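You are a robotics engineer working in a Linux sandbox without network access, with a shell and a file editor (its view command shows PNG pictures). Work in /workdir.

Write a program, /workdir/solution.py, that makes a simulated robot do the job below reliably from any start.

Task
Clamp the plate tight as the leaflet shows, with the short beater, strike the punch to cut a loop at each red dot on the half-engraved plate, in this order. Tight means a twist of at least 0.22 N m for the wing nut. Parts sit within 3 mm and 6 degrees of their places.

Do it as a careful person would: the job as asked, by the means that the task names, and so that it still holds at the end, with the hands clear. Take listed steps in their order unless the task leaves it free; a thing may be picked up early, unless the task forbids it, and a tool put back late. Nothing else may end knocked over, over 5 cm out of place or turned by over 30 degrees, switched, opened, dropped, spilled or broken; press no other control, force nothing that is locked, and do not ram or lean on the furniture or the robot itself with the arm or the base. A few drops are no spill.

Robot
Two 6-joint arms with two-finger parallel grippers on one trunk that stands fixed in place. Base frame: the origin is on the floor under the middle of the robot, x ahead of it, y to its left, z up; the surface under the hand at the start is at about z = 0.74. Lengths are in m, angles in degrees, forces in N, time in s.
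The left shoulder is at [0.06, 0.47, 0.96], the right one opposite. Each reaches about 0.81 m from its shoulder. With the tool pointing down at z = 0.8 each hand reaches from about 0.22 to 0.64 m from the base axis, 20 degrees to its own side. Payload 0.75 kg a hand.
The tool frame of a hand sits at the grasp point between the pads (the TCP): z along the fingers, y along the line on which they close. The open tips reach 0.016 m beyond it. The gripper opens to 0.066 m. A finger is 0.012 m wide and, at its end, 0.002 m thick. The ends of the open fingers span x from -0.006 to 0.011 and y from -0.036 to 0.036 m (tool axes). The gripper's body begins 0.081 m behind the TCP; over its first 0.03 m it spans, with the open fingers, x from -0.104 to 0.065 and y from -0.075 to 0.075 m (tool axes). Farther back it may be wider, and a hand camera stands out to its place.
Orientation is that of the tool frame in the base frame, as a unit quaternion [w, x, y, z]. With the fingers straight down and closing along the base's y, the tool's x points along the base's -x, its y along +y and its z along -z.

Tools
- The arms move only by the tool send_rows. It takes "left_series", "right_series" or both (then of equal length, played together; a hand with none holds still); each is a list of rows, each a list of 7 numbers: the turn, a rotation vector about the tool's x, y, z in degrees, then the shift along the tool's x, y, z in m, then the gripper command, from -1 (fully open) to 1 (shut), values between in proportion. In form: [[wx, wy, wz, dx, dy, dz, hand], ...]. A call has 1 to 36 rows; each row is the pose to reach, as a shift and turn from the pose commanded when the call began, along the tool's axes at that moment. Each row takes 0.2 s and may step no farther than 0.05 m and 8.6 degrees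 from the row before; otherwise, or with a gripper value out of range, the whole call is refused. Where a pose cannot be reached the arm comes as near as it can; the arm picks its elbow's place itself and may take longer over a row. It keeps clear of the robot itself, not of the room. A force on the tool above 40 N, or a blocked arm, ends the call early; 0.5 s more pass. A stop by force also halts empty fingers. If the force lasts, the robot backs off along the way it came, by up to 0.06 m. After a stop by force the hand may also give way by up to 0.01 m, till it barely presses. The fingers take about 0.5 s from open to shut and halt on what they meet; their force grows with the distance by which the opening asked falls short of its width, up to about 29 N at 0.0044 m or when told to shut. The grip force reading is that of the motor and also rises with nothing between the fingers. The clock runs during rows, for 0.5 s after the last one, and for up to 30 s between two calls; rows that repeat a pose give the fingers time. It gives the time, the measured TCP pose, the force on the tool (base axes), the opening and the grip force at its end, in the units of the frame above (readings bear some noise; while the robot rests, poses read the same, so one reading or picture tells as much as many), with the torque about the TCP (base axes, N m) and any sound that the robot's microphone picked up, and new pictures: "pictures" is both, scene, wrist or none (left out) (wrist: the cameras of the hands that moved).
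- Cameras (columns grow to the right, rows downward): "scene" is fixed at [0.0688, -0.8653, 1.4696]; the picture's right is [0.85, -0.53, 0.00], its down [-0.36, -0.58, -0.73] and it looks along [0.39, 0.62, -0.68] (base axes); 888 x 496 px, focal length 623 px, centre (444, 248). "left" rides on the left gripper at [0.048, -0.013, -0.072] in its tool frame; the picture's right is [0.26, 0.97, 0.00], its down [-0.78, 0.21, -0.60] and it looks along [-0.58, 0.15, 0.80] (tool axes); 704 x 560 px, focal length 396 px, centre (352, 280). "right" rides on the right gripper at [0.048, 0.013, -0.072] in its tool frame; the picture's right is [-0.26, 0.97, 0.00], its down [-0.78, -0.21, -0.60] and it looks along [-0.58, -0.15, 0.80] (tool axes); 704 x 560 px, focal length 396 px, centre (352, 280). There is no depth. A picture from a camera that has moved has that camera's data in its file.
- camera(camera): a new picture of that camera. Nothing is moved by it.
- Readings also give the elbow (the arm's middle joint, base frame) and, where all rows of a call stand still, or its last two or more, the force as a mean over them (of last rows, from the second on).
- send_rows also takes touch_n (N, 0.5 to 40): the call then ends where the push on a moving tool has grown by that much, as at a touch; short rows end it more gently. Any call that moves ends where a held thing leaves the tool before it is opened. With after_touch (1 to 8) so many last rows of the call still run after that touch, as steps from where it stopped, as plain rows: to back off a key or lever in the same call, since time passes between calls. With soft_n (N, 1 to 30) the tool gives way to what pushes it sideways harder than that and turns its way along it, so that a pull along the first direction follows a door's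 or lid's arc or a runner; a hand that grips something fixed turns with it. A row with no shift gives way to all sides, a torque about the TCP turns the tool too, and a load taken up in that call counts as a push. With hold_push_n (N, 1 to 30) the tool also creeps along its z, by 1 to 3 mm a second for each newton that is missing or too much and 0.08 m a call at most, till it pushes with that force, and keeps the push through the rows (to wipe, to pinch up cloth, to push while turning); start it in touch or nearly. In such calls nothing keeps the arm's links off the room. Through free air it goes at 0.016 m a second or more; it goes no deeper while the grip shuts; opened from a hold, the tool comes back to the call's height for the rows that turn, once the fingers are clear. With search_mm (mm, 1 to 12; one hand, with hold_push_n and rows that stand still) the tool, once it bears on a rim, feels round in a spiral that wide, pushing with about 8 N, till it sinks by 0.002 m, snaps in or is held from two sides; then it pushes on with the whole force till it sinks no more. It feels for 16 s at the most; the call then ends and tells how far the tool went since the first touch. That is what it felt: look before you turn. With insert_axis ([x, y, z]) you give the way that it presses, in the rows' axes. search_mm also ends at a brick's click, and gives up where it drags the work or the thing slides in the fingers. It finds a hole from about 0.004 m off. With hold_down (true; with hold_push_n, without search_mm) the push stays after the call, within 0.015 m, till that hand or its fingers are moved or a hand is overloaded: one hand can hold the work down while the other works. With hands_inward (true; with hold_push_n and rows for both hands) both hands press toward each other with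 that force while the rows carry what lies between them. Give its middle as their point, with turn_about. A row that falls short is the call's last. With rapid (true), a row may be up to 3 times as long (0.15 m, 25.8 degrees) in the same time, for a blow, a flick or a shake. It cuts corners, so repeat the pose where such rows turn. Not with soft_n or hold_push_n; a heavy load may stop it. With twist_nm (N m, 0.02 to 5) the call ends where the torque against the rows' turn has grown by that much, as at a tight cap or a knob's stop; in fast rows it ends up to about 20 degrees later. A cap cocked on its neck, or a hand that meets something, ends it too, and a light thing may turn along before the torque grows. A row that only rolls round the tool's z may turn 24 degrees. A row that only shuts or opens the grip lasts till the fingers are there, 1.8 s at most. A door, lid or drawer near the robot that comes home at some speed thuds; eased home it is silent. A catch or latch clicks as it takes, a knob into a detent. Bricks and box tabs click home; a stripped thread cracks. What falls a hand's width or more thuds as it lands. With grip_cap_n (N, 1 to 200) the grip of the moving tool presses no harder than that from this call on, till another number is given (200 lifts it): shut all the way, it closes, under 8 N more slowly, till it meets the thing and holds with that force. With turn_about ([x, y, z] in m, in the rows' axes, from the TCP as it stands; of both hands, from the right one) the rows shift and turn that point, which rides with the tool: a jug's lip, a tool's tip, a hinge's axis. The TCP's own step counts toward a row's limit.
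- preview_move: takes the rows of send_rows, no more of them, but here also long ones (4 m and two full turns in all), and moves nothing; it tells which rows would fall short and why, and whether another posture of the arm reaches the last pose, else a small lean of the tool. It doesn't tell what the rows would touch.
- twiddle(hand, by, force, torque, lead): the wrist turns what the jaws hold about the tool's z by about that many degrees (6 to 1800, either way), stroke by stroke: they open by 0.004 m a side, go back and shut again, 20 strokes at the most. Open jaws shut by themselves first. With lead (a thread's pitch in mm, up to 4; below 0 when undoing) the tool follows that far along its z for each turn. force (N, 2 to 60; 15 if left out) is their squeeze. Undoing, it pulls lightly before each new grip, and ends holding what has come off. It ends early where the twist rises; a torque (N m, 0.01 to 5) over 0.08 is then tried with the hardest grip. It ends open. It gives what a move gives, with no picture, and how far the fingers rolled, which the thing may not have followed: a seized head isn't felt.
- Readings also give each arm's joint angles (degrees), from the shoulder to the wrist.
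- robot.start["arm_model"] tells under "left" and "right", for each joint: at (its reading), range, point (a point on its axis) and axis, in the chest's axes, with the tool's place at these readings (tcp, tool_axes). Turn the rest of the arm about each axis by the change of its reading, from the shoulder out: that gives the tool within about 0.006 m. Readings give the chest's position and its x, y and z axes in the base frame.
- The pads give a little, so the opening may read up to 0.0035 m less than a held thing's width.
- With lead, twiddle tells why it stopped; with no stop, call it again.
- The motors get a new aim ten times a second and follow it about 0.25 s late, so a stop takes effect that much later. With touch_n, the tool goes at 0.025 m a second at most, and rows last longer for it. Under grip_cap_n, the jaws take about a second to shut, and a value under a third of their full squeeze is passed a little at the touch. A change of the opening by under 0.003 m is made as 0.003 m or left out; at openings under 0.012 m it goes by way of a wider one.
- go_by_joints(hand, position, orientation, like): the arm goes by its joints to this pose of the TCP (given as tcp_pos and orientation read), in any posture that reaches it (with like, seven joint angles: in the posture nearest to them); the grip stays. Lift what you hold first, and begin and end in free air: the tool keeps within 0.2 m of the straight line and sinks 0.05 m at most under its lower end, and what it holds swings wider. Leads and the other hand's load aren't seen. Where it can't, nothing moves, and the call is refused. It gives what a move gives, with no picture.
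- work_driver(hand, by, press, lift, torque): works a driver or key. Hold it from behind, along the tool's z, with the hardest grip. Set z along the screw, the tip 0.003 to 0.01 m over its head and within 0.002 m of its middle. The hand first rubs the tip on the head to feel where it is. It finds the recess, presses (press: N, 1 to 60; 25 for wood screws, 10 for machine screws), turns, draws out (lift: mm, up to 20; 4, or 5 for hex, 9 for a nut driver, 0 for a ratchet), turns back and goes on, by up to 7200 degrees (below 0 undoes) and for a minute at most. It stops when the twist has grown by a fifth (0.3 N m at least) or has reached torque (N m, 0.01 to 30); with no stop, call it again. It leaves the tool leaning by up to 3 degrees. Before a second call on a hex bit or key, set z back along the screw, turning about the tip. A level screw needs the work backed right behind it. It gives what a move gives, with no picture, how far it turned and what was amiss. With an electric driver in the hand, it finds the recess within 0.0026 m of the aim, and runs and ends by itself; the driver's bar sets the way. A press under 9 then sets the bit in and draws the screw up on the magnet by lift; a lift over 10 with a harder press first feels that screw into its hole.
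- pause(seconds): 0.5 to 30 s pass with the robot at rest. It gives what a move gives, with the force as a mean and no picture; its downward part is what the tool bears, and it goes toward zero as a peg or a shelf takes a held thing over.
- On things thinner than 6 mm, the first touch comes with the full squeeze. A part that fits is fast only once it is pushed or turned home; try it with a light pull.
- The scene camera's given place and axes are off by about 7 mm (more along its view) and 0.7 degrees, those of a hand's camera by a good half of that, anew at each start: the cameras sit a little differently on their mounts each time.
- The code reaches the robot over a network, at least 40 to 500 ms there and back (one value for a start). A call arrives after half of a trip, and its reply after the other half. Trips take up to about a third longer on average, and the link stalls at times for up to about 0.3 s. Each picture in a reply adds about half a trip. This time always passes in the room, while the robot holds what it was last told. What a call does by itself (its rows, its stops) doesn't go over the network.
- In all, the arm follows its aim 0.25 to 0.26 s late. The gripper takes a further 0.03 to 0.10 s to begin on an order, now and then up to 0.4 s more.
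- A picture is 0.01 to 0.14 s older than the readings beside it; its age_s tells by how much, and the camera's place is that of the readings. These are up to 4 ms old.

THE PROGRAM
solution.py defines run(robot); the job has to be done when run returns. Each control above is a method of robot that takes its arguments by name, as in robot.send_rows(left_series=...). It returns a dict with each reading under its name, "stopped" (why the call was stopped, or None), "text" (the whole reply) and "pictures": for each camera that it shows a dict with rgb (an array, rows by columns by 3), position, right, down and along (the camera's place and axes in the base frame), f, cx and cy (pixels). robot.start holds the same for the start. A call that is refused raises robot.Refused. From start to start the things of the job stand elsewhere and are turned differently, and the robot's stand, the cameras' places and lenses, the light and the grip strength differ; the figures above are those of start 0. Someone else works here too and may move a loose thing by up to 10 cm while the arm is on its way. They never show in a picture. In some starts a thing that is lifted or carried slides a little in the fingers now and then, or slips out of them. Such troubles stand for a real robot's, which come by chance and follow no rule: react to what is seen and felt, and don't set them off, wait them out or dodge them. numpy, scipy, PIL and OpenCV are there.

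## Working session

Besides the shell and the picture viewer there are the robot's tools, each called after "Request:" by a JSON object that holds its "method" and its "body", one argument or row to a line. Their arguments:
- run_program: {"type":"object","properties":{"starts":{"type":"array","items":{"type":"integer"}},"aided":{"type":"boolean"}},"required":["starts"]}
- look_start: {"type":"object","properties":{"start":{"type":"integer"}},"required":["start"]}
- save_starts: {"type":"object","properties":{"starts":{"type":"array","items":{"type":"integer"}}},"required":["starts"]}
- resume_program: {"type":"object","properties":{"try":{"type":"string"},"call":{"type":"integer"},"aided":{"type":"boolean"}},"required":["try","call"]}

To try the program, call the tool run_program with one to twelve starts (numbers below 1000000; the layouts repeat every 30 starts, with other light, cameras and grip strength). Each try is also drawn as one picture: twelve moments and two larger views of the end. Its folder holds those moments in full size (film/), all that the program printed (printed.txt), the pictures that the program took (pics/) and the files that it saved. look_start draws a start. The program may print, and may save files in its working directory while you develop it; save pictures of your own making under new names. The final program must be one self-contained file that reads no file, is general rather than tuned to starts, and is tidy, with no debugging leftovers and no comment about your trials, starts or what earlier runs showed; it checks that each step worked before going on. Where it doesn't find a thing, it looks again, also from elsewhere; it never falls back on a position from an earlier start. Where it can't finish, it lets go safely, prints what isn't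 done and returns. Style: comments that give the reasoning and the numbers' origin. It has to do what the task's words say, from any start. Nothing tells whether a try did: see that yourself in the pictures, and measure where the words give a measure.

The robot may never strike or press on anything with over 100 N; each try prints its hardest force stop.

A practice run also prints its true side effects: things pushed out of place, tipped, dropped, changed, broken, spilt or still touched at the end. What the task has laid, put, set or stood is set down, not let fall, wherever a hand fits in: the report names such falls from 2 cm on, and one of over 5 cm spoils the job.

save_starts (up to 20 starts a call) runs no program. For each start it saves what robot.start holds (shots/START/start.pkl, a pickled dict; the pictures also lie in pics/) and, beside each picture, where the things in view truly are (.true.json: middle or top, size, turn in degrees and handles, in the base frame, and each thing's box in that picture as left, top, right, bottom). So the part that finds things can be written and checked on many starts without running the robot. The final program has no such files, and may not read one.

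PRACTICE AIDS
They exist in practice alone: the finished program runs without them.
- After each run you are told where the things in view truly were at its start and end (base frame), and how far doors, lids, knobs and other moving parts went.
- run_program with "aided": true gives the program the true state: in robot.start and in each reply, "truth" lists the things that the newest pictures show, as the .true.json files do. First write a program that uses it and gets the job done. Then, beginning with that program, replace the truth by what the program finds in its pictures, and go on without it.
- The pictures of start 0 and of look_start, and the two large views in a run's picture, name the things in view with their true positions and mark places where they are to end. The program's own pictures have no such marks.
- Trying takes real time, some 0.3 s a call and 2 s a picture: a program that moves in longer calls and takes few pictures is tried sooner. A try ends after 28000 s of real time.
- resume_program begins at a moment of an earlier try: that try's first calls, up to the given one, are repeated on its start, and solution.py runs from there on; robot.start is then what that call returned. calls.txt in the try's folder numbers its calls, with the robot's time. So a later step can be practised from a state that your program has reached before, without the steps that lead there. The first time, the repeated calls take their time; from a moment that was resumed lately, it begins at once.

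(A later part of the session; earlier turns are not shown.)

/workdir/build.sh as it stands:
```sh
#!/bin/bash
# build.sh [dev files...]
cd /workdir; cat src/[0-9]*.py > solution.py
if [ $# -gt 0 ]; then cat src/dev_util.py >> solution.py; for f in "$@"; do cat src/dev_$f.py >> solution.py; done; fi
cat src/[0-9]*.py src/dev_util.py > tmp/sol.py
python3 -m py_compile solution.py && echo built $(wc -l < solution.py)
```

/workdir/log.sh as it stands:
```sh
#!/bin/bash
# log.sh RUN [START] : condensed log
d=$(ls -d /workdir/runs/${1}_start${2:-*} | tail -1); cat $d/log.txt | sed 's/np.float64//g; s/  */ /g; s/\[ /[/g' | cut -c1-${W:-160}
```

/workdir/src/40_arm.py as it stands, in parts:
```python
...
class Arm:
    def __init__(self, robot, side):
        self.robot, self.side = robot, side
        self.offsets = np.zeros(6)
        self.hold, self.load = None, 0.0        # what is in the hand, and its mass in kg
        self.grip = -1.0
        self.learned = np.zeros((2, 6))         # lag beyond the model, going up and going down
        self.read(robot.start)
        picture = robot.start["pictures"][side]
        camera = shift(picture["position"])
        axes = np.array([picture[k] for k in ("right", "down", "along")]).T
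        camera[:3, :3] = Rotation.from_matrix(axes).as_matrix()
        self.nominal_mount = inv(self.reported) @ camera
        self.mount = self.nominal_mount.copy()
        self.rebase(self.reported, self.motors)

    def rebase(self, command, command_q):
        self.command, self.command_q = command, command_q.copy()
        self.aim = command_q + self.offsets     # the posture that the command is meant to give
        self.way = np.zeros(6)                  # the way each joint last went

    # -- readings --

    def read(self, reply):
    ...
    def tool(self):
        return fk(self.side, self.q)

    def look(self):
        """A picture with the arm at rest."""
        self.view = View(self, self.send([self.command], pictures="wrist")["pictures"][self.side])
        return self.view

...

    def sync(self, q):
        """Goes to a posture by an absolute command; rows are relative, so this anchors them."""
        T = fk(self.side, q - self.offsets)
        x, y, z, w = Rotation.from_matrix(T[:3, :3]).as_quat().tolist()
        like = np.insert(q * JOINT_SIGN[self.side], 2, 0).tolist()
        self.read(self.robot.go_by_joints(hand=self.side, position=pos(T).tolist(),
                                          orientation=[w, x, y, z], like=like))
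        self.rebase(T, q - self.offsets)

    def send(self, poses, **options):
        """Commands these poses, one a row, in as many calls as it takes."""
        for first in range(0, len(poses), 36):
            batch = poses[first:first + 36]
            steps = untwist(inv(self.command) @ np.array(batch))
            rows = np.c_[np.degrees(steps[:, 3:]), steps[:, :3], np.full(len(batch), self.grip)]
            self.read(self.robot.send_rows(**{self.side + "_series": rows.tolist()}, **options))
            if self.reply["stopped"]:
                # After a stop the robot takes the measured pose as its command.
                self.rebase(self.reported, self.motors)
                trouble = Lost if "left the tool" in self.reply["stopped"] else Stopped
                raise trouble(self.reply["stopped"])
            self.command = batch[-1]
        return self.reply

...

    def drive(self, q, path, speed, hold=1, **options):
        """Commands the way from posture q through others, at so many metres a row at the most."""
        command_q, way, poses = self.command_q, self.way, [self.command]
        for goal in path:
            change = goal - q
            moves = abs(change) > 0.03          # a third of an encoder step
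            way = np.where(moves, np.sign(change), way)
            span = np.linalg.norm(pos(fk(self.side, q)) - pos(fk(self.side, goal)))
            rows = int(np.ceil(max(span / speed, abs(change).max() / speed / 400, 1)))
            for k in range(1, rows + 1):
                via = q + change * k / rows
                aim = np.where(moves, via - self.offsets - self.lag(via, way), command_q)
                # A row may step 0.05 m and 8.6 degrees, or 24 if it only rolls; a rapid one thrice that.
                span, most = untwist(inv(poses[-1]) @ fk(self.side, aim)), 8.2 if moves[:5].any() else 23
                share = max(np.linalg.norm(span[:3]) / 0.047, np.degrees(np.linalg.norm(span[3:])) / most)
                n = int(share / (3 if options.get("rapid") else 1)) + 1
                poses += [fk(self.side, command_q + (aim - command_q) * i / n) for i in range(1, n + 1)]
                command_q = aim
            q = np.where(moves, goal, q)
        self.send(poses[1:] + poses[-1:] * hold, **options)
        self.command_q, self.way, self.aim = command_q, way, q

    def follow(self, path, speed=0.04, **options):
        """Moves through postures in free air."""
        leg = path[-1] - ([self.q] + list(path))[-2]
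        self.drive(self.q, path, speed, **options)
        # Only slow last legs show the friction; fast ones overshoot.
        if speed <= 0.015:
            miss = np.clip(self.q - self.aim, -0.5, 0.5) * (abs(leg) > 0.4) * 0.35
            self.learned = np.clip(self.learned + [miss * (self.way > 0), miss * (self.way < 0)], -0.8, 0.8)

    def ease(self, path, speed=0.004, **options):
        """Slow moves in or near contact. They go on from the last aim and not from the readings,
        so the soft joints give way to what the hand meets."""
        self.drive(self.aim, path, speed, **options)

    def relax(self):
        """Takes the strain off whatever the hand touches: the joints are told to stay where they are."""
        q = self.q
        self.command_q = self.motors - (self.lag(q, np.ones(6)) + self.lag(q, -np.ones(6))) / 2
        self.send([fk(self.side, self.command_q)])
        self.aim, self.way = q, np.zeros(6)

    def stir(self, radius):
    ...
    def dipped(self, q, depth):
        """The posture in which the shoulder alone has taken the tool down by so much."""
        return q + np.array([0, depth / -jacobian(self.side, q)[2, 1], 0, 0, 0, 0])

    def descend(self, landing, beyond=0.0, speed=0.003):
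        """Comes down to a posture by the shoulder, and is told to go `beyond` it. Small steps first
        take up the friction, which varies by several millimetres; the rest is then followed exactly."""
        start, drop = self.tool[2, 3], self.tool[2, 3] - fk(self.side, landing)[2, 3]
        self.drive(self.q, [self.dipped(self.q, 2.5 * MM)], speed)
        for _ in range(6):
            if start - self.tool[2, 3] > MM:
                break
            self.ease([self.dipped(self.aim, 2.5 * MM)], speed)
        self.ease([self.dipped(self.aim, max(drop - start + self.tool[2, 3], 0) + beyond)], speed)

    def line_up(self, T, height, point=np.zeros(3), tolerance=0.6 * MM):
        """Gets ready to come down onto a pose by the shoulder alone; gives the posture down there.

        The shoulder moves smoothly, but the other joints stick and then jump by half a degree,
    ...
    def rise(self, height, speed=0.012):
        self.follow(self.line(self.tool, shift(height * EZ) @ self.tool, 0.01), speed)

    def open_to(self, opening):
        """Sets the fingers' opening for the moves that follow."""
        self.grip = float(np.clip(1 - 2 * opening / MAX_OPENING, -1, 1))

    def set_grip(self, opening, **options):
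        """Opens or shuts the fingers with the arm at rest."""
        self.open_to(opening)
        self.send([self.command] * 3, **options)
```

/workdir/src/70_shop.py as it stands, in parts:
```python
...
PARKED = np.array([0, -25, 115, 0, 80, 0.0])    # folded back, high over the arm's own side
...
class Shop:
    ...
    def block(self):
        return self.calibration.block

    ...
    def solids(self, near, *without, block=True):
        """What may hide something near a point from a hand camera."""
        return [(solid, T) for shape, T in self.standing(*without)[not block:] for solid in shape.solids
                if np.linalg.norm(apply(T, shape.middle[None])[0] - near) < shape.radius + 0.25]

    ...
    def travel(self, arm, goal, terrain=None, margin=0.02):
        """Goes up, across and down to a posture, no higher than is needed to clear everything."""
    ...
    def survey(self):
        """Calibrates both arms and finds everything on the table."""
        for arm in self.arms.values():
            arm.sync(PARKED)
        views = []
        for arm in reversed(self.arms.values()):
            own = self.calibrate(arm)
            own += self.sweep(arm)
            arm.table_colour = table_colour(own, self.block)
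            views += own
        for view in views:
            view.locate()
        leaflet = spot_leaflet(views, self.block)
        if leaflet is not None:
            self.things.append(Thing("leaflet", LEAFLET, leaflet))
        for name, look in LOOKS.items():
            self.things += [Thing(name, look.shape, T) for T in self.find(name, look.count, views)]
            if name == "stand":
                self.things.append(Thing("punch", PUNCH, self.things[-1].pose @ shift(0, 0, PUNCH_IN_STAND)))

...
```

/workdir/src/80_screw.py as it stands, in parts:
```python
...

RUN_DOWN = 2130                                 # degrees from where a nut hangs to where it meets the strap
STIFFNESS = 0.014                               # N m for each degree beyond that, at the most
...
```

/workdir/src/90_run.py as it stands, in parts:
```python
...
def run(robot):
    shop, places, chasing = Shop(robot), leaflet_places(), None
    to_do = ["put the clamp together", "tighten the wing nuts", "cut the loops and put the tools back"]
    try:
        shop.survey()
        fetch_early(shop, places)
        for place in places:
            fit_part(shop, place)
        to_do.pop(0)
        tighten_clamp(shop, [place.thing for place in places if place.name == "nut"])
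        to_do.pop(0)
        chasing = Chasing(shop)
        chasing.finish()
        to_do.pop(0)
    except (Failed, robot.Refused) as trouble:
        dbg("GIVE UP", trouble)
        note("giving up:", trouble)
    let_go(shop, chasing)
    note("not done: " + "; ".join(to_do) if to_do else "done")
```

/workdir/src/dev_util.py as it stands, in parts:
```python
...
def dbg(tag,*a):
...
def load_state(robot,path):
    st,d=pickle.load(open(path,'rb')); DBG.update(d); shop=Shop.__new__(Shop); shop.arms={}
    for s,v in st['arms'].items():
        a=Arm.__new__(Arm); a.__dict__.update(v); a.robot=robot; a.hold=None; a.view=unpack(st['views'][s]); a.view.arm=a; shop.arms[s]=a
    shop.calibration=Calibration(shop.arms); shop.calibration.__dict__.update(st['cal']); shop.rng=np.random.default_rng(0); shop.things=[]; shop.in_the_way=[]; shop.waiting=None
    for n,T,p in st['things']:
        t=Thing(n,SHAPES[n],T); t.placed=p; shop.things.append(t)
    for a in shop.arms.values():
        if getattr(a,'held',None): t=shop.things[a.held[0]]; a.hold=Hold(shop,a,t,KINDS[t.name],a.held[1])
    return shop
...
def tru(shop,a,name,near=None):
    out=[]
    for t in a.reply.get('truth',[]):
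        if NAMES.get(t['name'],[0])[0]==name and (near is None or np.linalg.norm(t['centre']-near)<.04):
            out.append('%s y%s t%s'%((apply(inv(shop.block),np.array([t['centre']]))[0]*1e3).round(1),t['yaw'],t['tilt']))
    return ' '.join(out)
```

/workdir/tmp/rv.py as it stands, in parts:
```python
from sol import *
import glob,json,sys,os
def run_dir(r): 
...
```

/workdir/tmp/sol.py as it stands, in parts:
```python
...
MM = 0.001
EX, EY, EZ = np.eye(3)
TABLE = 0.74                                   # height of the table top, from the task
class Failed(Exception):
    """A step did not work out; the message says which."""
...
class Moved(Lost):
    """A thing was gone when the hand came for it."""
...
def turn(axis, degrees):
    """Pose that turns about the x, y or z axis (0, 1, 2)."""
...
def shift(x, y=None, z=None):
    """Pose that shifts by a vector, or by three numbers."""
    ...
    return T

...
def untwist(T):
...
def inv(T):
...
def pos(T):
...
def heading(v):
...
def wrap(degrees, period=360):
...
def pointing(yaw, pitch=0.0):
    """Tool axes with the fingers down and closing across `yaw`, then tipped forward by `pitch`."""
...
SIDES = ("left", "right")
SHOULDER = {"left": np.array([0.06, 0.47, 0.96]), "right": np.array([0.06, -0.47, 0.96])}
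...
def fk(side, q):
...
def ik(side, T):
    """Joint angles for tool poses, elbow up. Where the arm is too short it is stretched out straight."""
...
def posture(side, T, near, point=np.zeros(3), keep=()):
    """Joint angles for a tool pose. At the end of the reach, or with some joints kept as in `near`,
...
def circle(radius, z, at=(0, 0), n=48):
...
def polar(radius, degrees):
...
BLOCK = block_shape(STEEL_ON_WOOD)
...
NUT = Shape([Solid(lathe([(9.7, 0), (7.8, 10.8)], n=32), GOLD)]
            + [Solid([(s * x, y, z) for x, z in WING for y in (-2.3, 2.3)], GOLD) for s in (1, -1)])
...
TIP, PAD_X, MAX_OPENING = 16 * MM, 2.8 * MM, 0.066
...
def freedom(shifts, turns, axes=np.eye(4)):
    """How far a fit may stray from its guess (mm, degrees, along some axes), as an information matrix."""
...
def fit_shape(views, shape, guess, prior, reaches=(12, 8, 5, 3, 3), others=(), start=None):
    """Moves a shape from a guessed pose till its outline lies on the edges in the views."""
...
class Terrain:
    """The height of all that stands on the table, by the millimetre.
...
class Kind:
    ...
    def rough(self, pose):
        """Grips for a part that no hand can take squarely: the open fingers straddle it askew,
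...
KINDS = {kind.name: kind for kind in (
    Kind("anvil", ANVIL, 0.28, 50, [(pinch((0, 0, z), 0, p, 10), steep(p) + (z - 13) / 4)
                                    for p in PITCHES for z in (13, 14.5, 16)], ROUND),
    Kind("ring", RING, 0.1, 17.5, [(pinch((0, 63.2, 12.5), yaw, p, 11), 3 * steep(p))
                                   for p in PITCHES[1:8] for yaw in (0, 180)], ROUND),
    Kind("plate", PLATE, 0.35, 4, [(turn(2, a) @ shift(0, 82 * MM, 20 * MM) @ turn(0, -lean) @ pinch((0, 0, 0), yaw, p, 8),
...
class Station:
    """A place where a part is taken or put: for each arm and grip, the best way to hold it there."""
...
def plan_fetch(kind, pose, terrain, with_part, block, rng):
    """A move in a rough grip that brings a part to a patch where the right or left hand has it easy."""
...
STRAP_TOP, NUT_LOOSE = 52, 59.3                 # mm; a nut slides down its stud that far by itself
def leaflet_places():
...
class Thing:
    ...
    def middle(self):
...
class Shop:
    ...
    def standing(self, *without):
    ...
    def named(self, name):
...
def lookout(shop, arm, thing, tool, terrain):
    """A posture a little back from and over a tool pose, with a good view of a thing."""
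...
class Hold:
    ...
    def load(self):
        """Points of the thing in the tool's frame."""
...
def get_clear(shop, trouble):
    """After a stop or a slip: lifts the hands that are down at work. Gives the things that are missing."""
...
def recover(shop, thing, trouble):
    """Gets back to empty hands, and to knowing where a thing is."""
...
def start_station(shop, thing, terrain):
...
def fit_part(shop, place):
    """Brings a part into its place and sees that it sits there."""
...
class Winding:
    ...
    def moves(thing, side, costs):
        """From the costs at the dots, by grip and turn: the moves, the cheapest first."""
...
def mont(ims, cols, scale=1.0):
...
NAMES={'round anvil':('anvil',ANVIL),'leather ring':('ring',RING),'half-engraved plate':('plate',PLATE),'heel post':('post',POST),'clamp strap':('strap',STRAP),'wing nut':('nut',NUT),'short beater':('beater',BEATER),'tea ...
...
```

```bash
cd /workdir
python3 - <<'E'
import re
s=open('/workdir/src/80_screw.py').read()
head=s[:s.index('RUN_DOWN =')]
new=head+'''RUN_DOWN = 2150                                 # degrees from where a nut hangs to where it meets the strap
# N m over the reading of a free-running nut. That reading is good to 0.05 N m, so the nut gets 0.22 with room to spare.
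TIGHT = 0.35
# The tips span 40.6 mm. Asking 5 mm less gives the full squeeze; but should they slip, the fingers
# do not close past the wings, which would wedge the nut loose again.
ON_TIPS, CLEAR_OF_NUT, HOVER = 35.5 * MM, 58 * MM, 14 * MM
ROLL = np.array([0, 0, 0, 0, 0, 1.0])


class Winding:
    """Works one nut. The hand's `angle` round the stud is zero when it points away from its shoulder."""

    def __init__(self, shop, nut):
        self.shop, self.nut, self.by_wing = shop, nut, False
        self.stud, self.wings = pos(nut.pose)[:2], heading(nut.pose[:3, 0])
        self.turned, self.gap = 0.0, np.inf     # degrees gone, and the height over the strap as last seen
        self.idle = []                          # angles and twists read while the nut ran free
        side = min(SIDES, key=lambda side: np.linalg.norm(nut.middle - SHOULDER[side]))
        self.arm, self.outward = shop.arms[side], heading(nut.middle - SHOULDER[side])
        # The least slant that keeps elbow and wrist well bent. `share` of a stroke is made by swinging
        # round the stud and the rest by rolling, which tips the fingers but needs no reach.
        for self.span, self.share, self.slant in itertools.chain(
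                itertools.product([180], [0], range(0, 13, 2)),
                itertools.product([90], (1, 0.9, 0.8, 0.7, 0.6), range(20, 54, 2))):
            q = ik(side, self.pose(np.array([0, self.span / 2])))
            if q[:, 2].min() > 34 and q[:, 4].min() > 19:
                dbg("winding", side, self.span, self.share, self.slant)
                return
        raise Failed("no hand reaches a nut to turn it")

    @property
    def foot(self):
        return self.shop.block[2, 3] + np.interp(self.turned, [0, RUN_DOWN], [NUT_LOOSE, STRAP_TOP]) * MM

    @property
    def angle(self):
        return wrap(heading(self.arm.tool[:3, 1]) - 90 - self.outward)

    def pose(self, angle):
        """The tool's pose in the grip. A wing is taken in its middle, clear of hub and stud."""
        out, up, depth = np.array((13, 20, 11) if self.by_wing else (0, 19, 5 if self.share else 8)) * MM
        rest = np.radians((1 - self.share) * angle)
        roll = np.degrees(np.arctan2(np.sin(rest), np.cos(rest) * np.cos(np.radians(self.slant))))
        return (shift(*self.stud, self.foot + up) @ shift(*-polar(out, self.outward + angle), 0)
                @ pointing(self.outward + self.share * angle, self.slant) @ turn(2, -roll) @ shift(0, 0, -depth))

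    def arc(self, first, last, up=0.0):
        """Postures from one angle to another, both included."""
        angles = np.linspace(first, last, 2 + int(abs(first - last) * self.share / 7.6))
        return [posture(self.arm.side, shift(up * EZ) @ self.pose(angle), self.arm.q) for angle in angles]

    def roll(self, degrees):
        self.arm.ease([self.arm.aim - ROLL * degrees], 0.055)

    def miss(self, angle):
        """How far the pads are from where they should be."""
        return pos((self.arm.tool - self.pose(angle)) @ shift(0.01 * EZ))

    def glance(self):
        """Sees where the nut is for this arm and how its wings stand; tells whether it is seen."""
        nut, view, fits = self.nut, self.arm.look(), []
        guess = shift(*self.stud, self.foot) @ turn(2, self.wings)
        for lag in (0, 25, -25, 50, 75, 100, -50):
            fits.append(fit_shape([view], NUT, guess @ turn(2, lag), freedom([2.5] * 3, [1, 1, 15]),
                                  (22, 14, 8, 5, 3, 3), self.shop.solids(nut.middle, nut)))
            if fits[-1].match > 0.7:
                break
        fit = max(fits, key=lambda fit: fit.match)
        lag = wrap(heading(fit.pose[:3, 0]) - self.wings - 40, 180) + 40
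        dbg("glance", nut, view, fit, (pos(fit.pose) - pos(guess)) * 1e3, "lag %.0f" % lag, tru(self.shop, self.arm, 'nut', nut.middle), tru(self.shop, self.arm, 'strap', nut.middle))
        if fit.match > 0.45:
            self.stud, self.wings = pos(fit.pose)[:2], self.wings + lag
            self.turned = self.turned and max(self.turned - lag, 0)
            self.gap = fit.pose[2, 3] - self.shop.block[2, 3] - STRAP_TOP * MM
            nut.pose = shift(*pos(nut.pose)[:2], self.foot) @ turn(2, self.wings)
        return fit.match > 0.45

    def sight(self):
        """Comes to the nut from anywhere."""
        shop, arm, terrain = self.shop, self.arm, self.shop.terrain()
        arm.open_to(MAX_OPENING)
        for angle in (20, -25, 45):
            shop.travel(arm, lookout(shop, arm, self.nut, self.pose(angle), terrain), terrain)
            if self.glance():
                return
        raise Moved(self.nut)

    def choose(self):
        """Picks the grip that suits the wings; gives the angle at which the stroke begins."""
        wings = self.wings - self.outward
        # For the last strokes the tips are taken askew, so that the squeeze helps the turn.
        lead = 15 * (self.turned > RUN_DOWN - self.span)
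        if not self.share:
            return wrap(wings - 110, 180) + 20 + lead
        start = wrap(wings - 8, 90) + 8
        self.by_wing = abs(wrap(wings - start, 180)) < 1
        return min(start + lead * (not self.by_wing), 50)

    def state(self, angle):
        a = self.arm; M = np.array(a.reply[a.side + '_ft_torque'])
        return '%s %.0f w %.1f G %.0f Mz %.2f miss %s dq %s' % ('WING' if self.by_wing else 'tips', angle, a.opening * 1e3, a.reply[a.side + '_grasp_force'], M[2], (self.miss(angle) * 1e3).round(1), a.q - a.aim)

    def take(self):
        """Swings back and takes the nut; gives the angle there, or None if that went amiss."""
        arm, start = self.arm, self.choose()
        arm.open_to(CLEAR_OF_NUT)
        if self.share or abs(self.miss(self.angle)).max() > 4 * MM:
            # Coming down to the hover leaves the shoulder's friction taken up for the last bit.
            arm.follow(self.arc(self.angle, start, HOVER + 8 * MM) + [arm.dipped(self.arc(start, start)[0], -HOVER)], 0.03)
        else:
            self.roll(start - self.angle)
        dbg("hover", self.state(start))
        if not self.glance():
            return self.sight()
        start = self.choose()
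        if abs(start - self.angle) > 30:
            return None
        if abs(self.miss(start)).max() > 2.5 * MM:
            arm.descend(arm.line_up(self.pose(start), HOVER - 2 * MM, 0.01 * EZ, 1.5 * MM), speed=0.006)
        elif abs(start - self.angle) > 3:
            self.roll(start - self.angle)
        if abs(self.miss(start)).max() > 4 * MM:
            dbg("MISS", self.state(start))
            return None
        arm.set_grip(0 if self.by_wing else ON_TIPS)
        dbg("grip", self.state(start))
        least, most = (1.5, 8) if self.by_wing else (33, 44)
        if least * MM < arm.opening < most * MM:
            return start
        return arm.set_grip(CLEAR_OF_NUT)

    def twist(self, angle):
        """The twist on the nut: the reading, less what the joints' friction gave at this angle before."""
        reading = self.arm.reply[self.arm.side + "_ft_torque"][2]
        angles, readings = np.array(self.idle or [(0, reading)]).T
        weights = np.exp(-0.5 * ((angles - angle) / 8) ** 2) + 1e-3
        if self.turned < RUN_DOWN - self.span - 50 and reading < TIGHT:
            self.idle.append((angle, reading))
        return reading - np.average(readings, weights=weights)

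    def stroke(self):
        """Turns the nut as far as the hand goes, or till it resists. Gives the twist that it bore
        if it was TIGHT or the grip gave way, and else zero."""
        arm, start = self.arm, self.take()
        if start is None:
            return 0.0
        wings, last = wrap(self.wings - self.outward - start, 90), -self.span / 2
        angle, twists, openings, gave = start, [0.0], [arm.opening], False
        try:
            while angle > last and max(twists) < TIGHT and not gave:
                # Till it has caught the thread, the nut is kept down so that it stays on its stud.
                loose, late = self.turned < 200, self.turned + start - angle > RUN_DOWN - 30
                step = min(6 if late else 16 if loose or self.share else 31, angle - last)
                if self.share:
                    arm.ease(self.arc(angle, angle - step, -3 * MM * loose)[1:], 0.02, hold=1 + late)
                else:
                    self.roll(-step)
                angle -= step
                twists.append(self.twist(angle))
                openings.append(arm.opening)
                gave = (arm.opening > min(openings) + 1.5 * MM if self.by_wing else arm.opening < max(openings) - 1.5 * MM)
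                if loose and self.miss(angle)[2] > 5 * MM:
                    break
        except Lost:
            gave = True
        self.wings, self.turned = self.wings - start + self.angle, self.turned + start - self.angle
        if max(twists) > TIGHT / 2:
            arm.relax()
        with contextlib.suppress(Lost):
            arm.set_grip(CLEAR_OF_NUT)
        dbg("stroke", int(self.turned), gave, np.array(twists[1:]), *([(np.array(openings) * 1e3).round(1)] if self.turned > RUN_DOWN else []))
        return max(twists) if gave or max(twists) >= TIGHT else 0.0

    def wind(self, tight):
        """Runs the nut down till it is just short of the strap, or tightens it."""
        self.sight()
        wanted = TIGHT - 0.05
        for _ in range(60):
            if not tight and self.turned > RUN_DOWN - 200:
                return self.arm.rise(0.03)
            try:
                twist = self.stroke()
                if twist > wanted:
                    self.arm.rise(0.03)
                    self.sight()
                    # Seen from close by, a nut looks up to 2.5 mm higher than it is.
                    if self.turned > RUN_DOWN - 300 and self.gap < 4 * MM:
                        return
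                elif twist:
                    # A grip that gives way early is tried anew; weak fingers may get no further than this.
                    wanted = max(wanted - 0.025, 0.22)
            except (Lost, Stopped) as trouble:
                if isinstance(trouble, Moved):
                    raise
                self.arm.open_to(CLEAR_OF_NUT)
                get_clear(self.shop, trouble)
                self.sight()
        raise Failed("a nut does not get tight")


def tighten_clamp(shop, places):
    """All nuts are run down before any is tightened, so that the plate is not tipped."""
    windings = {place: Winding(shop, place.thing) for place in places}
    steps = [(place, False) for place in places[::-1]] + [(place, True) for place in places]
    for attempt in range(len(steps) + 3):
        place, tight = steps[0]
        try:
            windings[place].wind(tight)
            steps.pop(0)
        except Moved as trouble:                # it has come off its stud
            recover(shop, place.thing, trouble)
            place.thing.placed = False
            fit_part(shop, place)
            windings[place] = Winding(shop, place.thing)
        if not steps:
            return
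    raise Failed("a nut keeps coming off its stud")
'''
new=new.replace("        wings, last = wrap(self.wings - self.outward - start, 90), -self.span / 2\n","        last = -self.span / 2\n")
open('/workdir/src/80_screw.py','w').write(new)
s=open('/workdir/src/90_run.py').read()
s=s.replace('[place.thing for place in places if place.name == "nut"]','[place for place in places if place.name == "nut"]')
open('/workdir/src/90_run.py','w').write(s)

s=open('/workdir/src/40_arm.py').read()
s=s.replace('''        self.rebase(self.reported, self.motors)

    def rebase(self, command, command_q):
        self.command, self.command_q = command, command_q.copy()
        self.aim = command_q + self.offsets     # the posture that the command is meant to give
        self.way = np.zeros(6)                  # the way each joint last went
''','''        self.rebase(self.reported, self.motors)

    def rebase(self, command, command_q, adrift=True):
        self.command, self.command_q = command, command_q.copy()
        self.aim = self.q                       # the posture that the command is meant to give
        self.way = np.zeros(6)                  # the way each joint last went
        self.adrift = adrift                    # whether the robot's own command may differ from this one
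''')
s=s.replace('''    def sync(self, q):
        """Goes to a posture by an absolute command; rows are relative, so this anchors them."""
        T = fk(self.side, q - self.offsets)
''','''    def neutral(self, q):
        """The command under which the joints stay at a posture, with their friction to spare both ways."""
        return q - self.offsets - (self.lag(q, np.ones(6)) + self.lag(q, -np.ones(6))) / 2

    def anchor(self, q):
        """Goes to a posture by an absolute command. Rows count from the robot's last command, which it
        changes without saying to what after a stop or at the end of its reach."""
        command_q = self.neutral(q)
        T = fk(self.side, command_q)
''')
s=s.replace("        self.rebase(T, q - self.offsets)\n","        self.rebase(T, command_q, False)\n")
s=s.replace('''        leg = path[-1] - ([self.q] + list(path))[-2]
        self.drive(self.q, path, speed, **options)
        # Only slow last legs show the friction; fast ones overshoot.
        if speed <= 0.015:
''','''        if self.adrift:
            with contextlib.suppress(self.robot.Refused):
                before = self.q
                self.anchor(self.q)
                dbg("anchor", self.q - before)
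        leg = path[-1] - ([self.q] + list(path))[-2]
        self.drive(self.q, path, speed, **options)
        self.adrift = np.linalg.norm(pos(self.tool - fk(self.side, self.aim))) > 12 * MM
        if self.adrift: dbg("ADRIFT", self.side, speed, self.q - self.aim, self.q.round())
        # Only slow last legs show the friction; fast ones overshoot.
        if speed <= 0.015 and not self.adrift:
''')
s=s.replace('''        q = self.q
        self.command_q = self.motors - (self.lag(q, np.ones(6)) + self.lag(q, -np.ones(6))) / 2
        self.send([fk(self.side, self.command_q)])
        self.aim, self.way = q, np.zeros(6)
''','''        q, command_q = self.q, self.neutral(self.q)
        self.send(self.rows(self.command_q, command_q))
        self.command_q, self.aim, self.way = command_q, q, np.zeros(6)
''')
s=s.replace('''    def drive(self, q, path, speed, hold=1, **options):''','''    def rows(self, first, last, rapid=False):
        """Poses from one command to the next. A row may step 0.05 m and 8.6 degrees, or 24 if it only
        rolls; a rapid one thrice that."""
        span = untwist(inv(fk(self.side, first)) @ fk(self.side, last))
        most = 8.2 if (last - first)[:5].any() else 23
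        share = max(np.linalg.norm(span[:3]) / 0.047, np.degrees(np.linalg.norm(span[3:])) / most)
        return list(fk(self.side, np.linspace(first, last, int(share / (3 if rapid else 1)) + 2)[1:]))

    def drive(self, q, path, speed, hold=1, **options):''')
s=s.replace('''                # A row may step 0.05 m and 8.6 degrees, or 24 if it only rolls; a rapid one thrice that.
                span, most = untwist(inv(poses[-1]) @ fk(self.side, aim)), 8.2 if moves[:5].any() else 23
                share = max(np.linalg.norm(span[:3]) / 0.047, np.degrees(np.linalg.norm(span[3:])) / most)
                n = int(share / (3 if options.get("rapid") else 1)) + 1
                poses += [fk(self.side, command_q + (aim - command_q) * i / n) for i in range(1, n + 1)]
''','''                poses += self.rows(command_q, aim, options.get("rapid"))
''')
s=s.replace('''        self.ease([self.dipped(self.aim, max(drop - start + self.tool[2, 3], 0) + beyond)], speed)
''','''        self.ease([self.dipped(self.aim, max(drop - start + self.tool[2, 3], 0) + beyond)], speed)
        short = drop - start + self.tool[2, 3]
        if short > 1.5 * MM and not beyond:
            self.ease([self.dipped(self.aim, min(short, 6 * MM))], speed)
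''')
s=s.replace('''                # After a stop the robot takes the measured pose as its command.
''','''                # After a stop the robot takes a measured pose as its command.
''')
open('/workdir/src/40_arm.py','w').write(s)
s=open('/workdir/src/70_shop.py').read()
s=s.replace("arm.sync(PARKED)","arm.anchor(PARKED)")
open('/workdir/src/70_shop.py','w').write(s)
s=open('/workdir/src/dev_util.py').read()
s=s.replace("a=Arm.__new__(Arm); a.__dict__.update(v);","a=Arm.__new__(Arm); a.adrift=False; a.__dict__.update(v);")
open('/workdir/src/dev_util.py','w').write(s)
E
W=200 ./log.sh 044 98 | grep -n -B12 -A8 "not in the hand" | cut -c1-170 | head -60
```

```text
256-[508 982s] align nut m0.94/98 m0.94/112 [-1.06 0.3 0.45] [-13.69 0.32 21.93] #69
257-[511 986s] press 2.188 5.3 [-1.9 -1.8 2.8] [-0.31 -0.58]
258-[512 987s] press -0.08087 2.8 [-10.9 -16.9 8.1] [-0.47 0.16]
259-[512 987s] seat -0.08087 [-10.9 -16.9 8.1]
260-[516 992s] inspect nut m0.98/85 m0.90/114 [0.28 0.28 0.85 0.9 0.81 0.64] #70
261-[516 992s] met nut [-0.26 0.32 -0.51] 0.6846 1.232
262-[516 992s] STATE p10 at call 516
263-[516 992s] plan nut right True 2.485 2.485 0 29 80
264-[518 1001s] take nut m0.90/100 [-1.4 0.8 0. ] #71
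265-[520 1003s] line_up 0 0.959
266-[522 1006s] at [-0.07 -1.17 0.08] [1.98 1.37 3.45]
267-[523 1007s] width 0
268:[523 1007s] TROUBLE the nut is not in the hand
269-[526 1010s] dropped nut [0.67 -0.26 0.75] [108.8 1.7 71.6] y112.0 t0 [-53.9 94.6 71.6] y121.0 t0 [177.8 -282.8 -23.4] y-9.0 t110 #72
270-[529 1020s] find nut 0 [(0.93)]
271-[529 1020s] fetch nut right 2.41 [0.68 -0.24 0.75] [0.5 -0.25 0.75]
272-[531 1026s] take nut m0.88/126 [-0.9 1.1 0.3] #73
273-[532 1028s] line_up 0 1.025
274-[535 1031s] at [-0.51 -0.32 0.4 ] [-0.05 0.14 -1.43]
275-[536 1032s] width 0.0389
276-[540 1040s] line_up 1 0.7863
```

```bash
cd /workdir; for s in 90 92 93 94 97 98 100 103 104 107 113 116; do W=200 ./log.sh 044 $s | awk -v s=$s '/plan nut|fetch nut/{p=$0; sub(/^[^]]*\] /,"",p); on=1} on&&/take nut/{t=$NF} on&&/\] at /{a=$0; sub(/^[^]]*\] at/,"",a)} on&&/width/{printf "%s %s | %s | w %.1f %s\n", s, substr(p,1,60), a, $NF*1000, t; on=0}'; done | sed 's/plan nut/P/; s/fetch nut/F/' | cut -c1-130
```

```text
92 P right True 3.565 3.565 0 15 94 |  [-0.22 -0.16 0.09] [-1.93 -0.1 -1.37] | w 40.6 #48
93 F right 2.732 [0.71 -0.49 0.75] [0.36 -0.27 0.75] |  [-0.07 -0.45 -0.15] [1.82 -0.49 0.96] | w 2.8 #1
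93 F right 3.997 [0.75 -0.49 0.75] [0.43 -0.33 0.75] |  [-0.17 0.01 -0.58] [1.87 -2.23 0.78] | w 35.8 #3
94 P right True 2.02 2.02 0 34 75 |  [-0.49 -0.54 -0.31] [1.38 -0.32 0.06] | w 40.7 #56
94 P right True 3.009 3.009 0 39 70 |  [0.83 0.3 -0.58] [-0.01 2.22 -0.81] | w 40.3 #67
94 P right False 1.068 5.841 79 0 0 |  [0.67 0.62 0.23] [-1.95 1.32 -0.55] | w 40.7 #73
94 P right True 2.276 2.276 0 45 65 |  [0.54 0.51 0.17] [-0.08 2.1 -0.21] | w 40.7 #75
97 P right True 2.488 2.488 0 49 60 |  [0.05 0.11 -0.67] [2.24 0.45 1.2 ] | w 40.8 #51
97 P right True 2.413 2.413 0 34 75 |  [0.13 -0.6 -0.21] [2.14 0.91 0.54] | w 40.8 #56
97 P right True 2.255 2.255 0 39 70 |  [0.13 -0.82 0.14] [2.39 -0.39 0.32] | w 40.8 #63
98 P right True 2.945 2.945 0 35 75 |  [-0.52 -0.14 0.14] [0.51 0.45 -0.32] | w 40.6 #61
98 P right True 2.452 2.452 0 45 65 |  [-0.31 0.74 -0.53] [0.39 -0.81 -0.36] | w 40.6 #67
98 P right True 2.485 2.485 0 29 80 |  [-0.07 -1.17 0.08] [1.98 1.37 3.45] | w 0.0 #71
98 F right 2.41 [0.68 -0.24 0.75] [0.5 -0.25 0.75] |  [-0.51 -0.32 0.4 ] [-0.05 0.14 -1.43] | w 38.9 #73
98 P right True 2.184 2.184 0 39 70 |  [-0.34 -1.17 0.2 ] [2.87 0.23 -0.24] | w 40.6 #74
100 P right True 2.223 2.223 0 44 65 |  [0.27 0.01 -0.46] [2.33 0.73 1.22] | w 40.5 #59
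100 P right True 2.196 2.196 0 45 65 |  [0.78 0.63 -0.27] [-3.01 1.4 0.35] | w 40.8 #65
100 P right True 2.46 2.46 0 19 90 |  [0.14 -0.82 0.48] [3.15 1.89 0.93] | w 40.8 #69
103 P right True 2.567 2.567 0 35 75 |  [-0.1 -0.69 0.32] [1.18 -0.22 1.42] | w 40.6 #56
103 P right False 0.8796 5.707 79 0 0 |  [0.1 0.03 0.63] [-0.59 0.07 -1.09] | w 40.6 #62
103 P right True 2.328 2.328 0 45 65 |  [0.11 -0.58 0.14] [1.44 0.58 0.5 ] | w 40.5 #64
104 P right True 2.635 2.635 0 29 80 |  [-0.25 -0.21 -0.33] [0.73 0.84 1.44] | w 40.8 #52
104 P right True 2.658 2.658 0 39 70 |  [0.65 -0.12 -0.01] [1.21 1.53 1.46] | w 40.8 #59
104 P right True 3.445 3.445 4 19 90 |  [0.19 -0.43 -0.11] [2.54 1.71 0.22] | w 40.8 #63
107 F right 0.6485 [0.34 -0.27 0.75] [0.37 -0.32 0.75] |  [-0.06 -0.27 0.24] [-0.37 -0.16 -0.48] | w 40.8 #1
107 P right True 2.117 2.117 0 34 75 |  [-0.1 -0.45 0.17] [1.78 -0.53 0.3 ] | w 40.8 #57
107 P right True 2.27 2.27 0 34 75 |  [0.53 -0.65 -0.17] [2.72 0.9 1.65] | w 0.0 #63
107 P right True 2.245 2.245 0 34 75 |  [0.53 -0.41 -0.05] [1.76 1.3 -0.06] | w 40.0 #65
107 P right True 2.485 2.485 0 35 75 |  [-0.39 -0.06 0.09] [0.13 -0.45 -0.38] | w 40.8 #71
113 F right 3.47 [0.67 -0.15 0.75] [0.46 -0.34 0.75] |  [0.18 -0.14 -0.12] [-0.44 1.38 -0.71] | w 38.0 #1
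113 P right True 2.791 2.791 0 49 60 |  [-0.14 -0.01 -0.62] [-1.37 0.73 1.83] | w 0.0 #64
113 P right True 3.013 3.013 0 34 75 |  [0.54 -0.71 0.26] [1.95 3.67 2.47] | w 0.0 #66
113 F right 0.8464 [0.56 -0.34 0.75] [0.51 -0.27 0.75] |  [-0.42 -0.66 -0.15] [-0.54 0.41 -0.26] | w 39.1 #68
113 P right True 4.351 4.351 21 39 70 |  [0.78 -0.34 -0.34] [0.95 0.77 -0.18] | w 40.6 #69
113 P right True 2.486 2.486 0 44 65 |  [0.44 -0.48 -0.35] [0.65 1.76 0.47] | w 40.6 #75
113 P right True 2.437 2.437 0 25 85 |  [0.57 -0.37 -0.36] [1.65 1.11 0.86] | w 40.6 #81
116 F right 4.857 [0.75 -0.26 0.75] [0.44 -0.25 0.75] |  [0.13 -0.65 0.25] [1.61 0.94 3.08] | w 0.0 #1
116 P right True 3.333 3.333 0 45 65 |  [0.7 0.23 0.04] [1.21 2.44 4.2 ] | w 40.6 #56
```

```bash
cd /workdir; ./build.sh; cd tmp; cat > a1.py <<'E'
from rv import *
import time
for r,name,at in (('44:90','strap',(.64,-.111)),('44:103','nut',(.631,-.044))):
    for st in ('cal','fetched','last'):
        shop=state(r,st); th=min(shop.named(name),key=lambda t:np.linalg.norm(t.middle[:2]-at))
        clamp=[(KINDS[p.name].shape,shop.block@p.pose) for p in leaflet_places()]
        print(r,st,pos(shop.block).round(3),th.middle.round(3),round(heading(th.pose[:3,0])),'now',start_station(shop,th,shop.terrain(th)).least,'clamp',start_station(shop,th,Terrain(shop.standing(th)+clamp)).least,
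           'fetch',(lambda m:m and (m.cost,pos(m.end)))(plan_fetch(KINDS[name],th.pose,shop.terrain(th),shop.terrain(),shop.block,shop.rng)))
E
python3 a1.py; cd ..; W=170 ./log.sh 044 90 | tail -12;  W=170 ./log.sh 044 103 | tail -5
```

```text
built 2563
44:90 cal [ 0.45 -0.06  0.77] [ 0.64 -0.12  0.75] 86 now inf clamp inf fetch None
44:90 fetched [ 0.45 -0.06  0.77] [ 0.64 -0.12  0.75] 86 now inf clamp inf fetch None
44:90 last [ 0.45 -0.06  0.77] [ 0.64 -0.12  0.75] 86 now inf clamp inf fetch None
44:103 cal [0.46 0.04 0.77] [ 0.64 -0.04  0.74] 135 now inf clamp inf fetch None
44:103 fetched [0.46 0.04 0.77] [ 0.64 -0.04  0.74] 135 now inf clamp inf fetch None
44:103 last [0.46 0.04 0.77] [ 0.64 -0.04  0.74] 135 now inf clamp inf fetch None
[388 709s] align strap m0.99/104 m0.96/55 [0.25 0.67 0.5 ] [-12.44 -0.32 22.38] #52
[396 719s] line_up 6 0.4663
[396 719s] align strap m1.00/103 m0.93/74 [0.38 0.87 0.56] [-12.33 -0.28 22.19] #53
[398 721s] press 19.66 25.6 [-7.8 -10.2 -0.9] [-0.65 -0.68]
[399 722s] press 8.02 17.66 [-4.4 -5.8 0.1] [-0.57 -0.52]
[400 724s] press -0.1307 6.02 [-4.5 -6.4 4.3] [-0.29 -0.25]
[400 724s] seat -0.1307 [-4.5 -6.4 4.3]
[404 729s] inspect strap m0.99/91 m0.91/92 [0.36 0.58 0.99 1.18 1.45 0.27] #54
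[404 729s] met strap [-0.03 -0.84 -0.53] 0.2612 2.624
[404 729s] STATE p7 at call 404
[404 729s] GIVE UP no hand can take a strap
[404 729s] STATE last at call 404
[476 938s] inspect nut m1.00/76 m0.94/116 [0.31 0.33 1.09 1.12 0.93 0.76] #69
[476 938s] met nut [-0.31 0.22 -0.9 ] 0.2179 1.015
[476 938s] STATE p10 at call 476
[476 938s] GIVE UP no hand can take a nut
[476 938s] STATE last at call 476
```

```bash
cd /workdir/tmp; cat > a2.py <<'E'
from rv import *
ims=[]
for r,name,at in (('44:90','strap',(.64,-.111)),('44:103','nut',(.631,-.044))):
    for st in ('cal','last'):
        shop=state(r,st); th=min(shop.named(name),key=lambda t:np.linalg.norm(t.middle[:2]-at))
        t=shop.terrain(); H=np.clip((t.tight-TABLE)/.1,0,1)**.5*255
        im=cv2.cvtColor(H[250:750,500:1050].astype(np.uint8),cv2.COLOR_GRAY2BGR); c=((th.middle[:2]-t.CORNER)/MM-[250,500]).astype(int)
        cv2.circle(im,(int(c[1]),int(c[0])),45,(0,0,255),1); ims.append(im[::-1,::-1])
        print([(x.name,x.middle.round(3),heading(x.pose[:3,0]).round()) for x in shop.named('leaflet')])
cv2.imwrite('a.png',mont(ims,4,.6))
E
python3 a2.py
```

```text
[('leaflet', array([ 0.8 , -0.13,  0.87]), np.float64(-4.0))]
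[('leaflet', array([ 0.8 , -0.13,  0.87]), np.float64(-4.0))]
[('leaflet', array([0.79, 0.09, 0.87]), np.float64(4.0))]
[('leaflet', array([0.79, 0.09, 0.87]), np.float64(4.0))]
```

View /workdir/tmp/a.png

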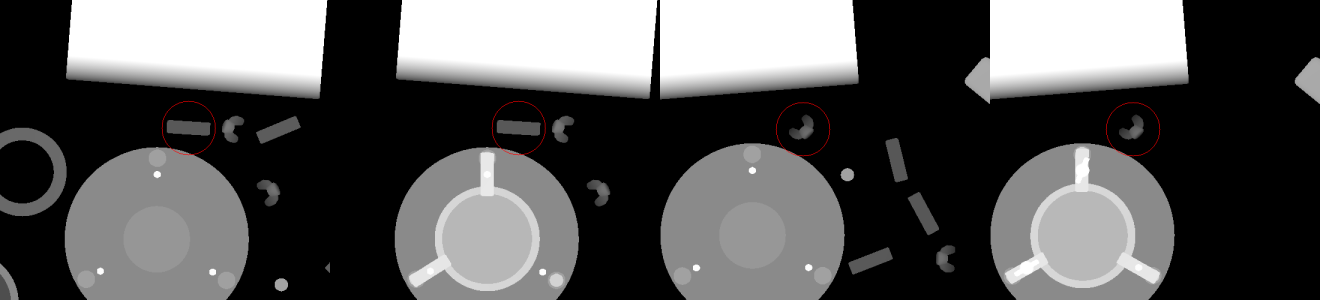

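```bash
cd /workdir/tmp; cat p4.py | head -30; python3 -c "
import pickle
L=pickle.load(open('layouts.pkl','rb')); print(L[0].keys(), [(p[0],type(p[1])) if isinstance(p,tuple) else p for p in L[0]['parts']])"
```

```text
from sol import *
import sys,time
L=pickle.load(open('layouts.pkl','rb'))
SH={n:s for n,s in NAMES.values()}
def finished(k):
    B=L[k]['block']; P=L[k]['parts']; shop=Shop.__new__(Shop); shop.in_the_way=[]
    shop.calibration=SimpleNamespace(block=B); shop.arms={s:SimpleNamespace(side=s,hold=None) for s in SIDES}
    shop.things=[Thing(m,SH[m],U) for m,U in P if m in('stand','punch','beater','leaflet')]
    for pl in leaflet_places(): shop.things.append(Thing(pl.name,SH[pl.name],B@pl.pose@shift(0,0,-.008*(pl.name=='nut'))))
    return shop
if __name__=='__main__':
  for k in map(int,sys.argv[1:]):
    shop=finished(k); B=shop.block; t0=time.time()
    g=lambda n:[t for t in shop.things if t.name==n][0]
    dots=apply(B,np.array([[*polar(52,a),21] for a in DOT_ANGLES])*MM)
    try: a,b=plan_strikes(shop,g('punch'),g('beater'),dots)
    except Failed as e: print(k,e); continue
    Ta=shift(dots[1])@a.end@a.grip; Tb=shift(dots[1]+PUNCH_LENGTH*EZ)@b.end@FACE@b.grip
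    print(k,'%.1fs'%(time.time()-t0),a.side[0],'c%.1f'%a.cost,'t%d y%d z%d'%(angle_between(Ta[:3,2],-EZ),heading(Ta[:3,2]),a.grip[2,3]*1e3),ik(a.side,Ta).astype(int),ik(a.side,a.start@a.grip).astype(int),'| c%.1f t%d y%d'%(b.cost,angle_between(Tb[:3,2],-EZ),heading(b.end[:3,0])),ik(b.side,Tb).astype(int),'f%d'%[Fork(shop,t) for t in shop.things if t.name=='nut'][0].lift.__mul__(1e3))
dict_keys(['parts', 'block']) [['anvil', array([[-0.54463904, -0.83867057,  0.        ,  0.483     ],
       [ 0.83867057, -0.54463904,  0.        ,  0.41      ],
       [ 0.        ,  0.        ,  1.        ,  0.74      ],
       [ 0.        ,  0.        ,  0.        ,  1.        ]])], ['ring', array([[-0.20791169,  0.9781476 ,  0.        ,  0.564     ],
       [-0.9781476 , -0.20791169,  0.        ,  0.164     ],
       [ 0.        ,  0.        ,  1.        ,  0.74      ],
       [ 0.        ,  0.        ,  0.        ,  1.        ]])], ['plate', array([[-0.20791169, -0.9781476 ,  0.        ,  0.346     ],
       [ 0.9781476 , -0.20791169,  0.        ,  0.258     ],
       [ 0.        ,  0.        ,  1.        ,  0.74      ],
       [ 0.        ,  0.        ,  0.        ,  1.        ]])], ['post', array([[ 0.98768834, -0.15643447,  0.        ,  0.38      ],
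       [ 0.15643447,  0.98768834,  0.        , -0.269     ],
       [ 0.        ,  0.        ,  1.        ,  0.74      ],
       [ 0.        ,  0.        ,  0.        ,  1.        ]])], ['strap', array([[-0.05233596,  0.99862953,  0.        ,  0.64      ],
       [-0.99862953, -0.05233596,  0.        , -0.111     ],
       [ 0.        ,  0.        ,  1.        ,  0.74      ],
       [ 0.        ,  0.        ,  0.        ,  1.        ]])], ['post', array([[-0.32556815,  0.94551858,  0.        ,  0.537     ],
       [-0.94551858, -0.32556815,  0.        , -0.372     ],
       [ 0.        ,  0.        ,  1.        ,  0.74      ],
       [ 0.        ,  0.        ,  0.        ,  1.        ]])], ['strap', array([[ 0.75470958,  0.65605903,  0.        ,  0.428     ],
       [-0.65605903,  0.75470958,  0.        , -0.374     ],
       [ 0.        ,  0.        ,  1.        ,  0.74      ],
       [ 0.        ,  0.        ,  0.        ,  1.        ]])], ['post', array([[-0.9998477 , -0.01745241,  0.        ,  0.569     ],
       [ 0.01745241, -0.9998477 ,  0.        , -0.452     ],
       [ 0.        ,  0.        ,  1.        ,  0.74      ],
       [ 0.        ,  0.        ,  0.        ,  1.        ]])], ['strap', array([[-0.39073113, -0.92050485,  0.        ,  0.637     ],
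       [ 0.92050485, -0.39073113,  0.        , -0.264     ],
       [ 0.        ,  0.        ,  1.        ,  0.74      ],
       [ 0.        ,  0.        ,  0.        ,  1.        ]])], ['nut', array([[ 0.94551858, -0.11135087, -0.30593399,  0.64290066],
       [-0.32556815, -0.3233864 , -0.88849683, -0.17567167],
       [ 0.        ,  0.93969262, -0.34202014,  0.75136076],
       [ 0.        ,  0.        ,  0.        ,  1.        ]])], ['nut', array([[ 0.2923717 ,  0.32707549,  0.89863252,  0.25754244],
       [ 0.95630476, -0.09999701, -0.27473953, -0.14249707],
       [ 0.        ,  0.93969262, -0.34202014,  0.75136076],
       [ 0.        ,  0.        ,  0.        ,  1.        ]])], ['beater', array([[-0.99756405,  0.06975647,  0.        ,  0.464     ],
       [-0.06975647, -0.99756405,  0.        , -0.569     ],
       [ 0.        ,  0.        ,  1.        ,  0.74      ],
       [ 0.        ,  0.        ,  0.        ,  1.        ]])], ['nut', array([[-0.88294759, -0.16056873, -0.44115896,  0.54062478],
       [-0.46947156,  0.30198586,  0.82969934, -0.25657867],
       [ 0.        ,  0.93969262, -0.34202014,  0.75136076],
       [ 0.        ,  0.        ,  0.        ,  1.        ]])], ['punch', array([[-0.10452846,  0.9945219 ,  0.        ,  0.669     ],
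       [-0.9945219 , -0.10452846,  0.        ,  0.343     ],
       [ 0.        ,  0.        ,  1.        ,  0.746     ],
       [ 0.        ,  0.        ,  0.        ,  1.        ]])], ['leaflet', array([[ 0.99756405,  0.06975647,  0.        ,  0.70473507],
       [-0.06975647,  0.99756405,  0.        , -0.1212685 ],
       [ 0.        ,  0.        ,  1.        ,  0.7405    ],
       [ 0.        ,  0.        ,  0.        ,  1.        ]])], ['stand', array([[-0.10452846,  0.9945219 ,  0.        ,  0.67      ],
       [-0.9945219 , -0.10452846,  0.        ,  0.346     ],
       [ 0.        ,  0.        ,  1.        ,  0.74      ],
       [ 0.        ,  0.        ,  0.        ,  1.        ]])]]
```

```bash
cd /workdir/tmp; cat > a3.py <<'E'
from sol import *
L=pickle.load(open('layouts.pkl','rb'))
SH={n:s for n,s in NAMES.values()}
for k in range(30):
    B=L[k]['block']; P=L[k]['parts']
    fixed=[(BLOCK,B)]+[(SH[m],U) for m,U in P if m in('leaflet','stand','punch')]
    t0=Terrain(fixed); out=[]
    for i,(m,U) in enumerate(P):
        if m not in('anvil','ring','plate','post','strap','nut'): continue
        kind=KINDS[m]
        full=Terrain(fixed+[(SH[a],V) for j,(a,V) in enumerate(P) if j!=i and a not in('leaflet','stand','punch')])
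        c=Station(kind,U,full,(kind.width,kind.wide)).least
        if c<3: continue
        c0=Station(kind,U,t0,(kind.width,kind.wide)).least
        r=kind.rough(U)
        allp=Terrain([(BLOCK,B)]+[(SH[a],V) for a,V in P]); own=Terrain(fixed+[(SH[m],U)])
        f=Station(r,U,allp,(r.wide,)).least; f0=Station(r,U,own,(r.wide,)).least
        if f>4: out.append('%s(%.3f,%.3f) sq %.1f/%.1f rough %.1f/%.1f'%(m,U[0,3],U[1,3],c,c0,f,f0))
    print(k,pos(B)[:2].round(2),' | '.join(out),flush=True)
E
time python3 a3.py
```

```text
0 [ 0.45 -0.06] strap(0.640,-0.111) sq inf/inf rough inf/inf
1 [ 0.46 -0.01] 
2 [ 0.46 -0.06] 
3 [ 0.51 -0.11] nut(0.696,-0.167) sq inf/inf rough inf/inf
4 [ 0.46 -0.11] 
5 [ 0.46 -0.1 ] 
6 [ 0.5  -0.06] 
7 [ 0.46 -0.01] 
8 [0.5  0.04] 
9 [ 0.45 -0.01] 
10 [ 0.46 -0.01] 
11 [ 0.5  -0.07] 
12 [ 0.45 -0.11] 
13 [0.46 0.05] nut(0.623,-0.053) sq inf/inf rough inf/inf
14 [ 0.51 -0.01] 
15 [0.51 0.04] 
16 [ 0.5  -0.06] 
17 [ 0.45 -0.11] 
18 [ 0.46 -0.  ] 
19 [ 0.51 -0.06] 
20 [ 0.46 -0.11] 
21 [ 0.5  -0.06] 
22 [0.45 0.04] 
23 [0.5  0.04] 
24 [0.51 0.04] 
25 [ 0.46 -0.01] 
26 [0.51 0.04] 
27 [0.45 0.04] post(0.645,-0.014) sq 3.9/3.9 rough inf/inf
28 [ 0.46 -0.01] 
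29 [ 0.5  -0.06] 
real	5m22.520s
user	4m6.368s
sys	0m56.210s
```

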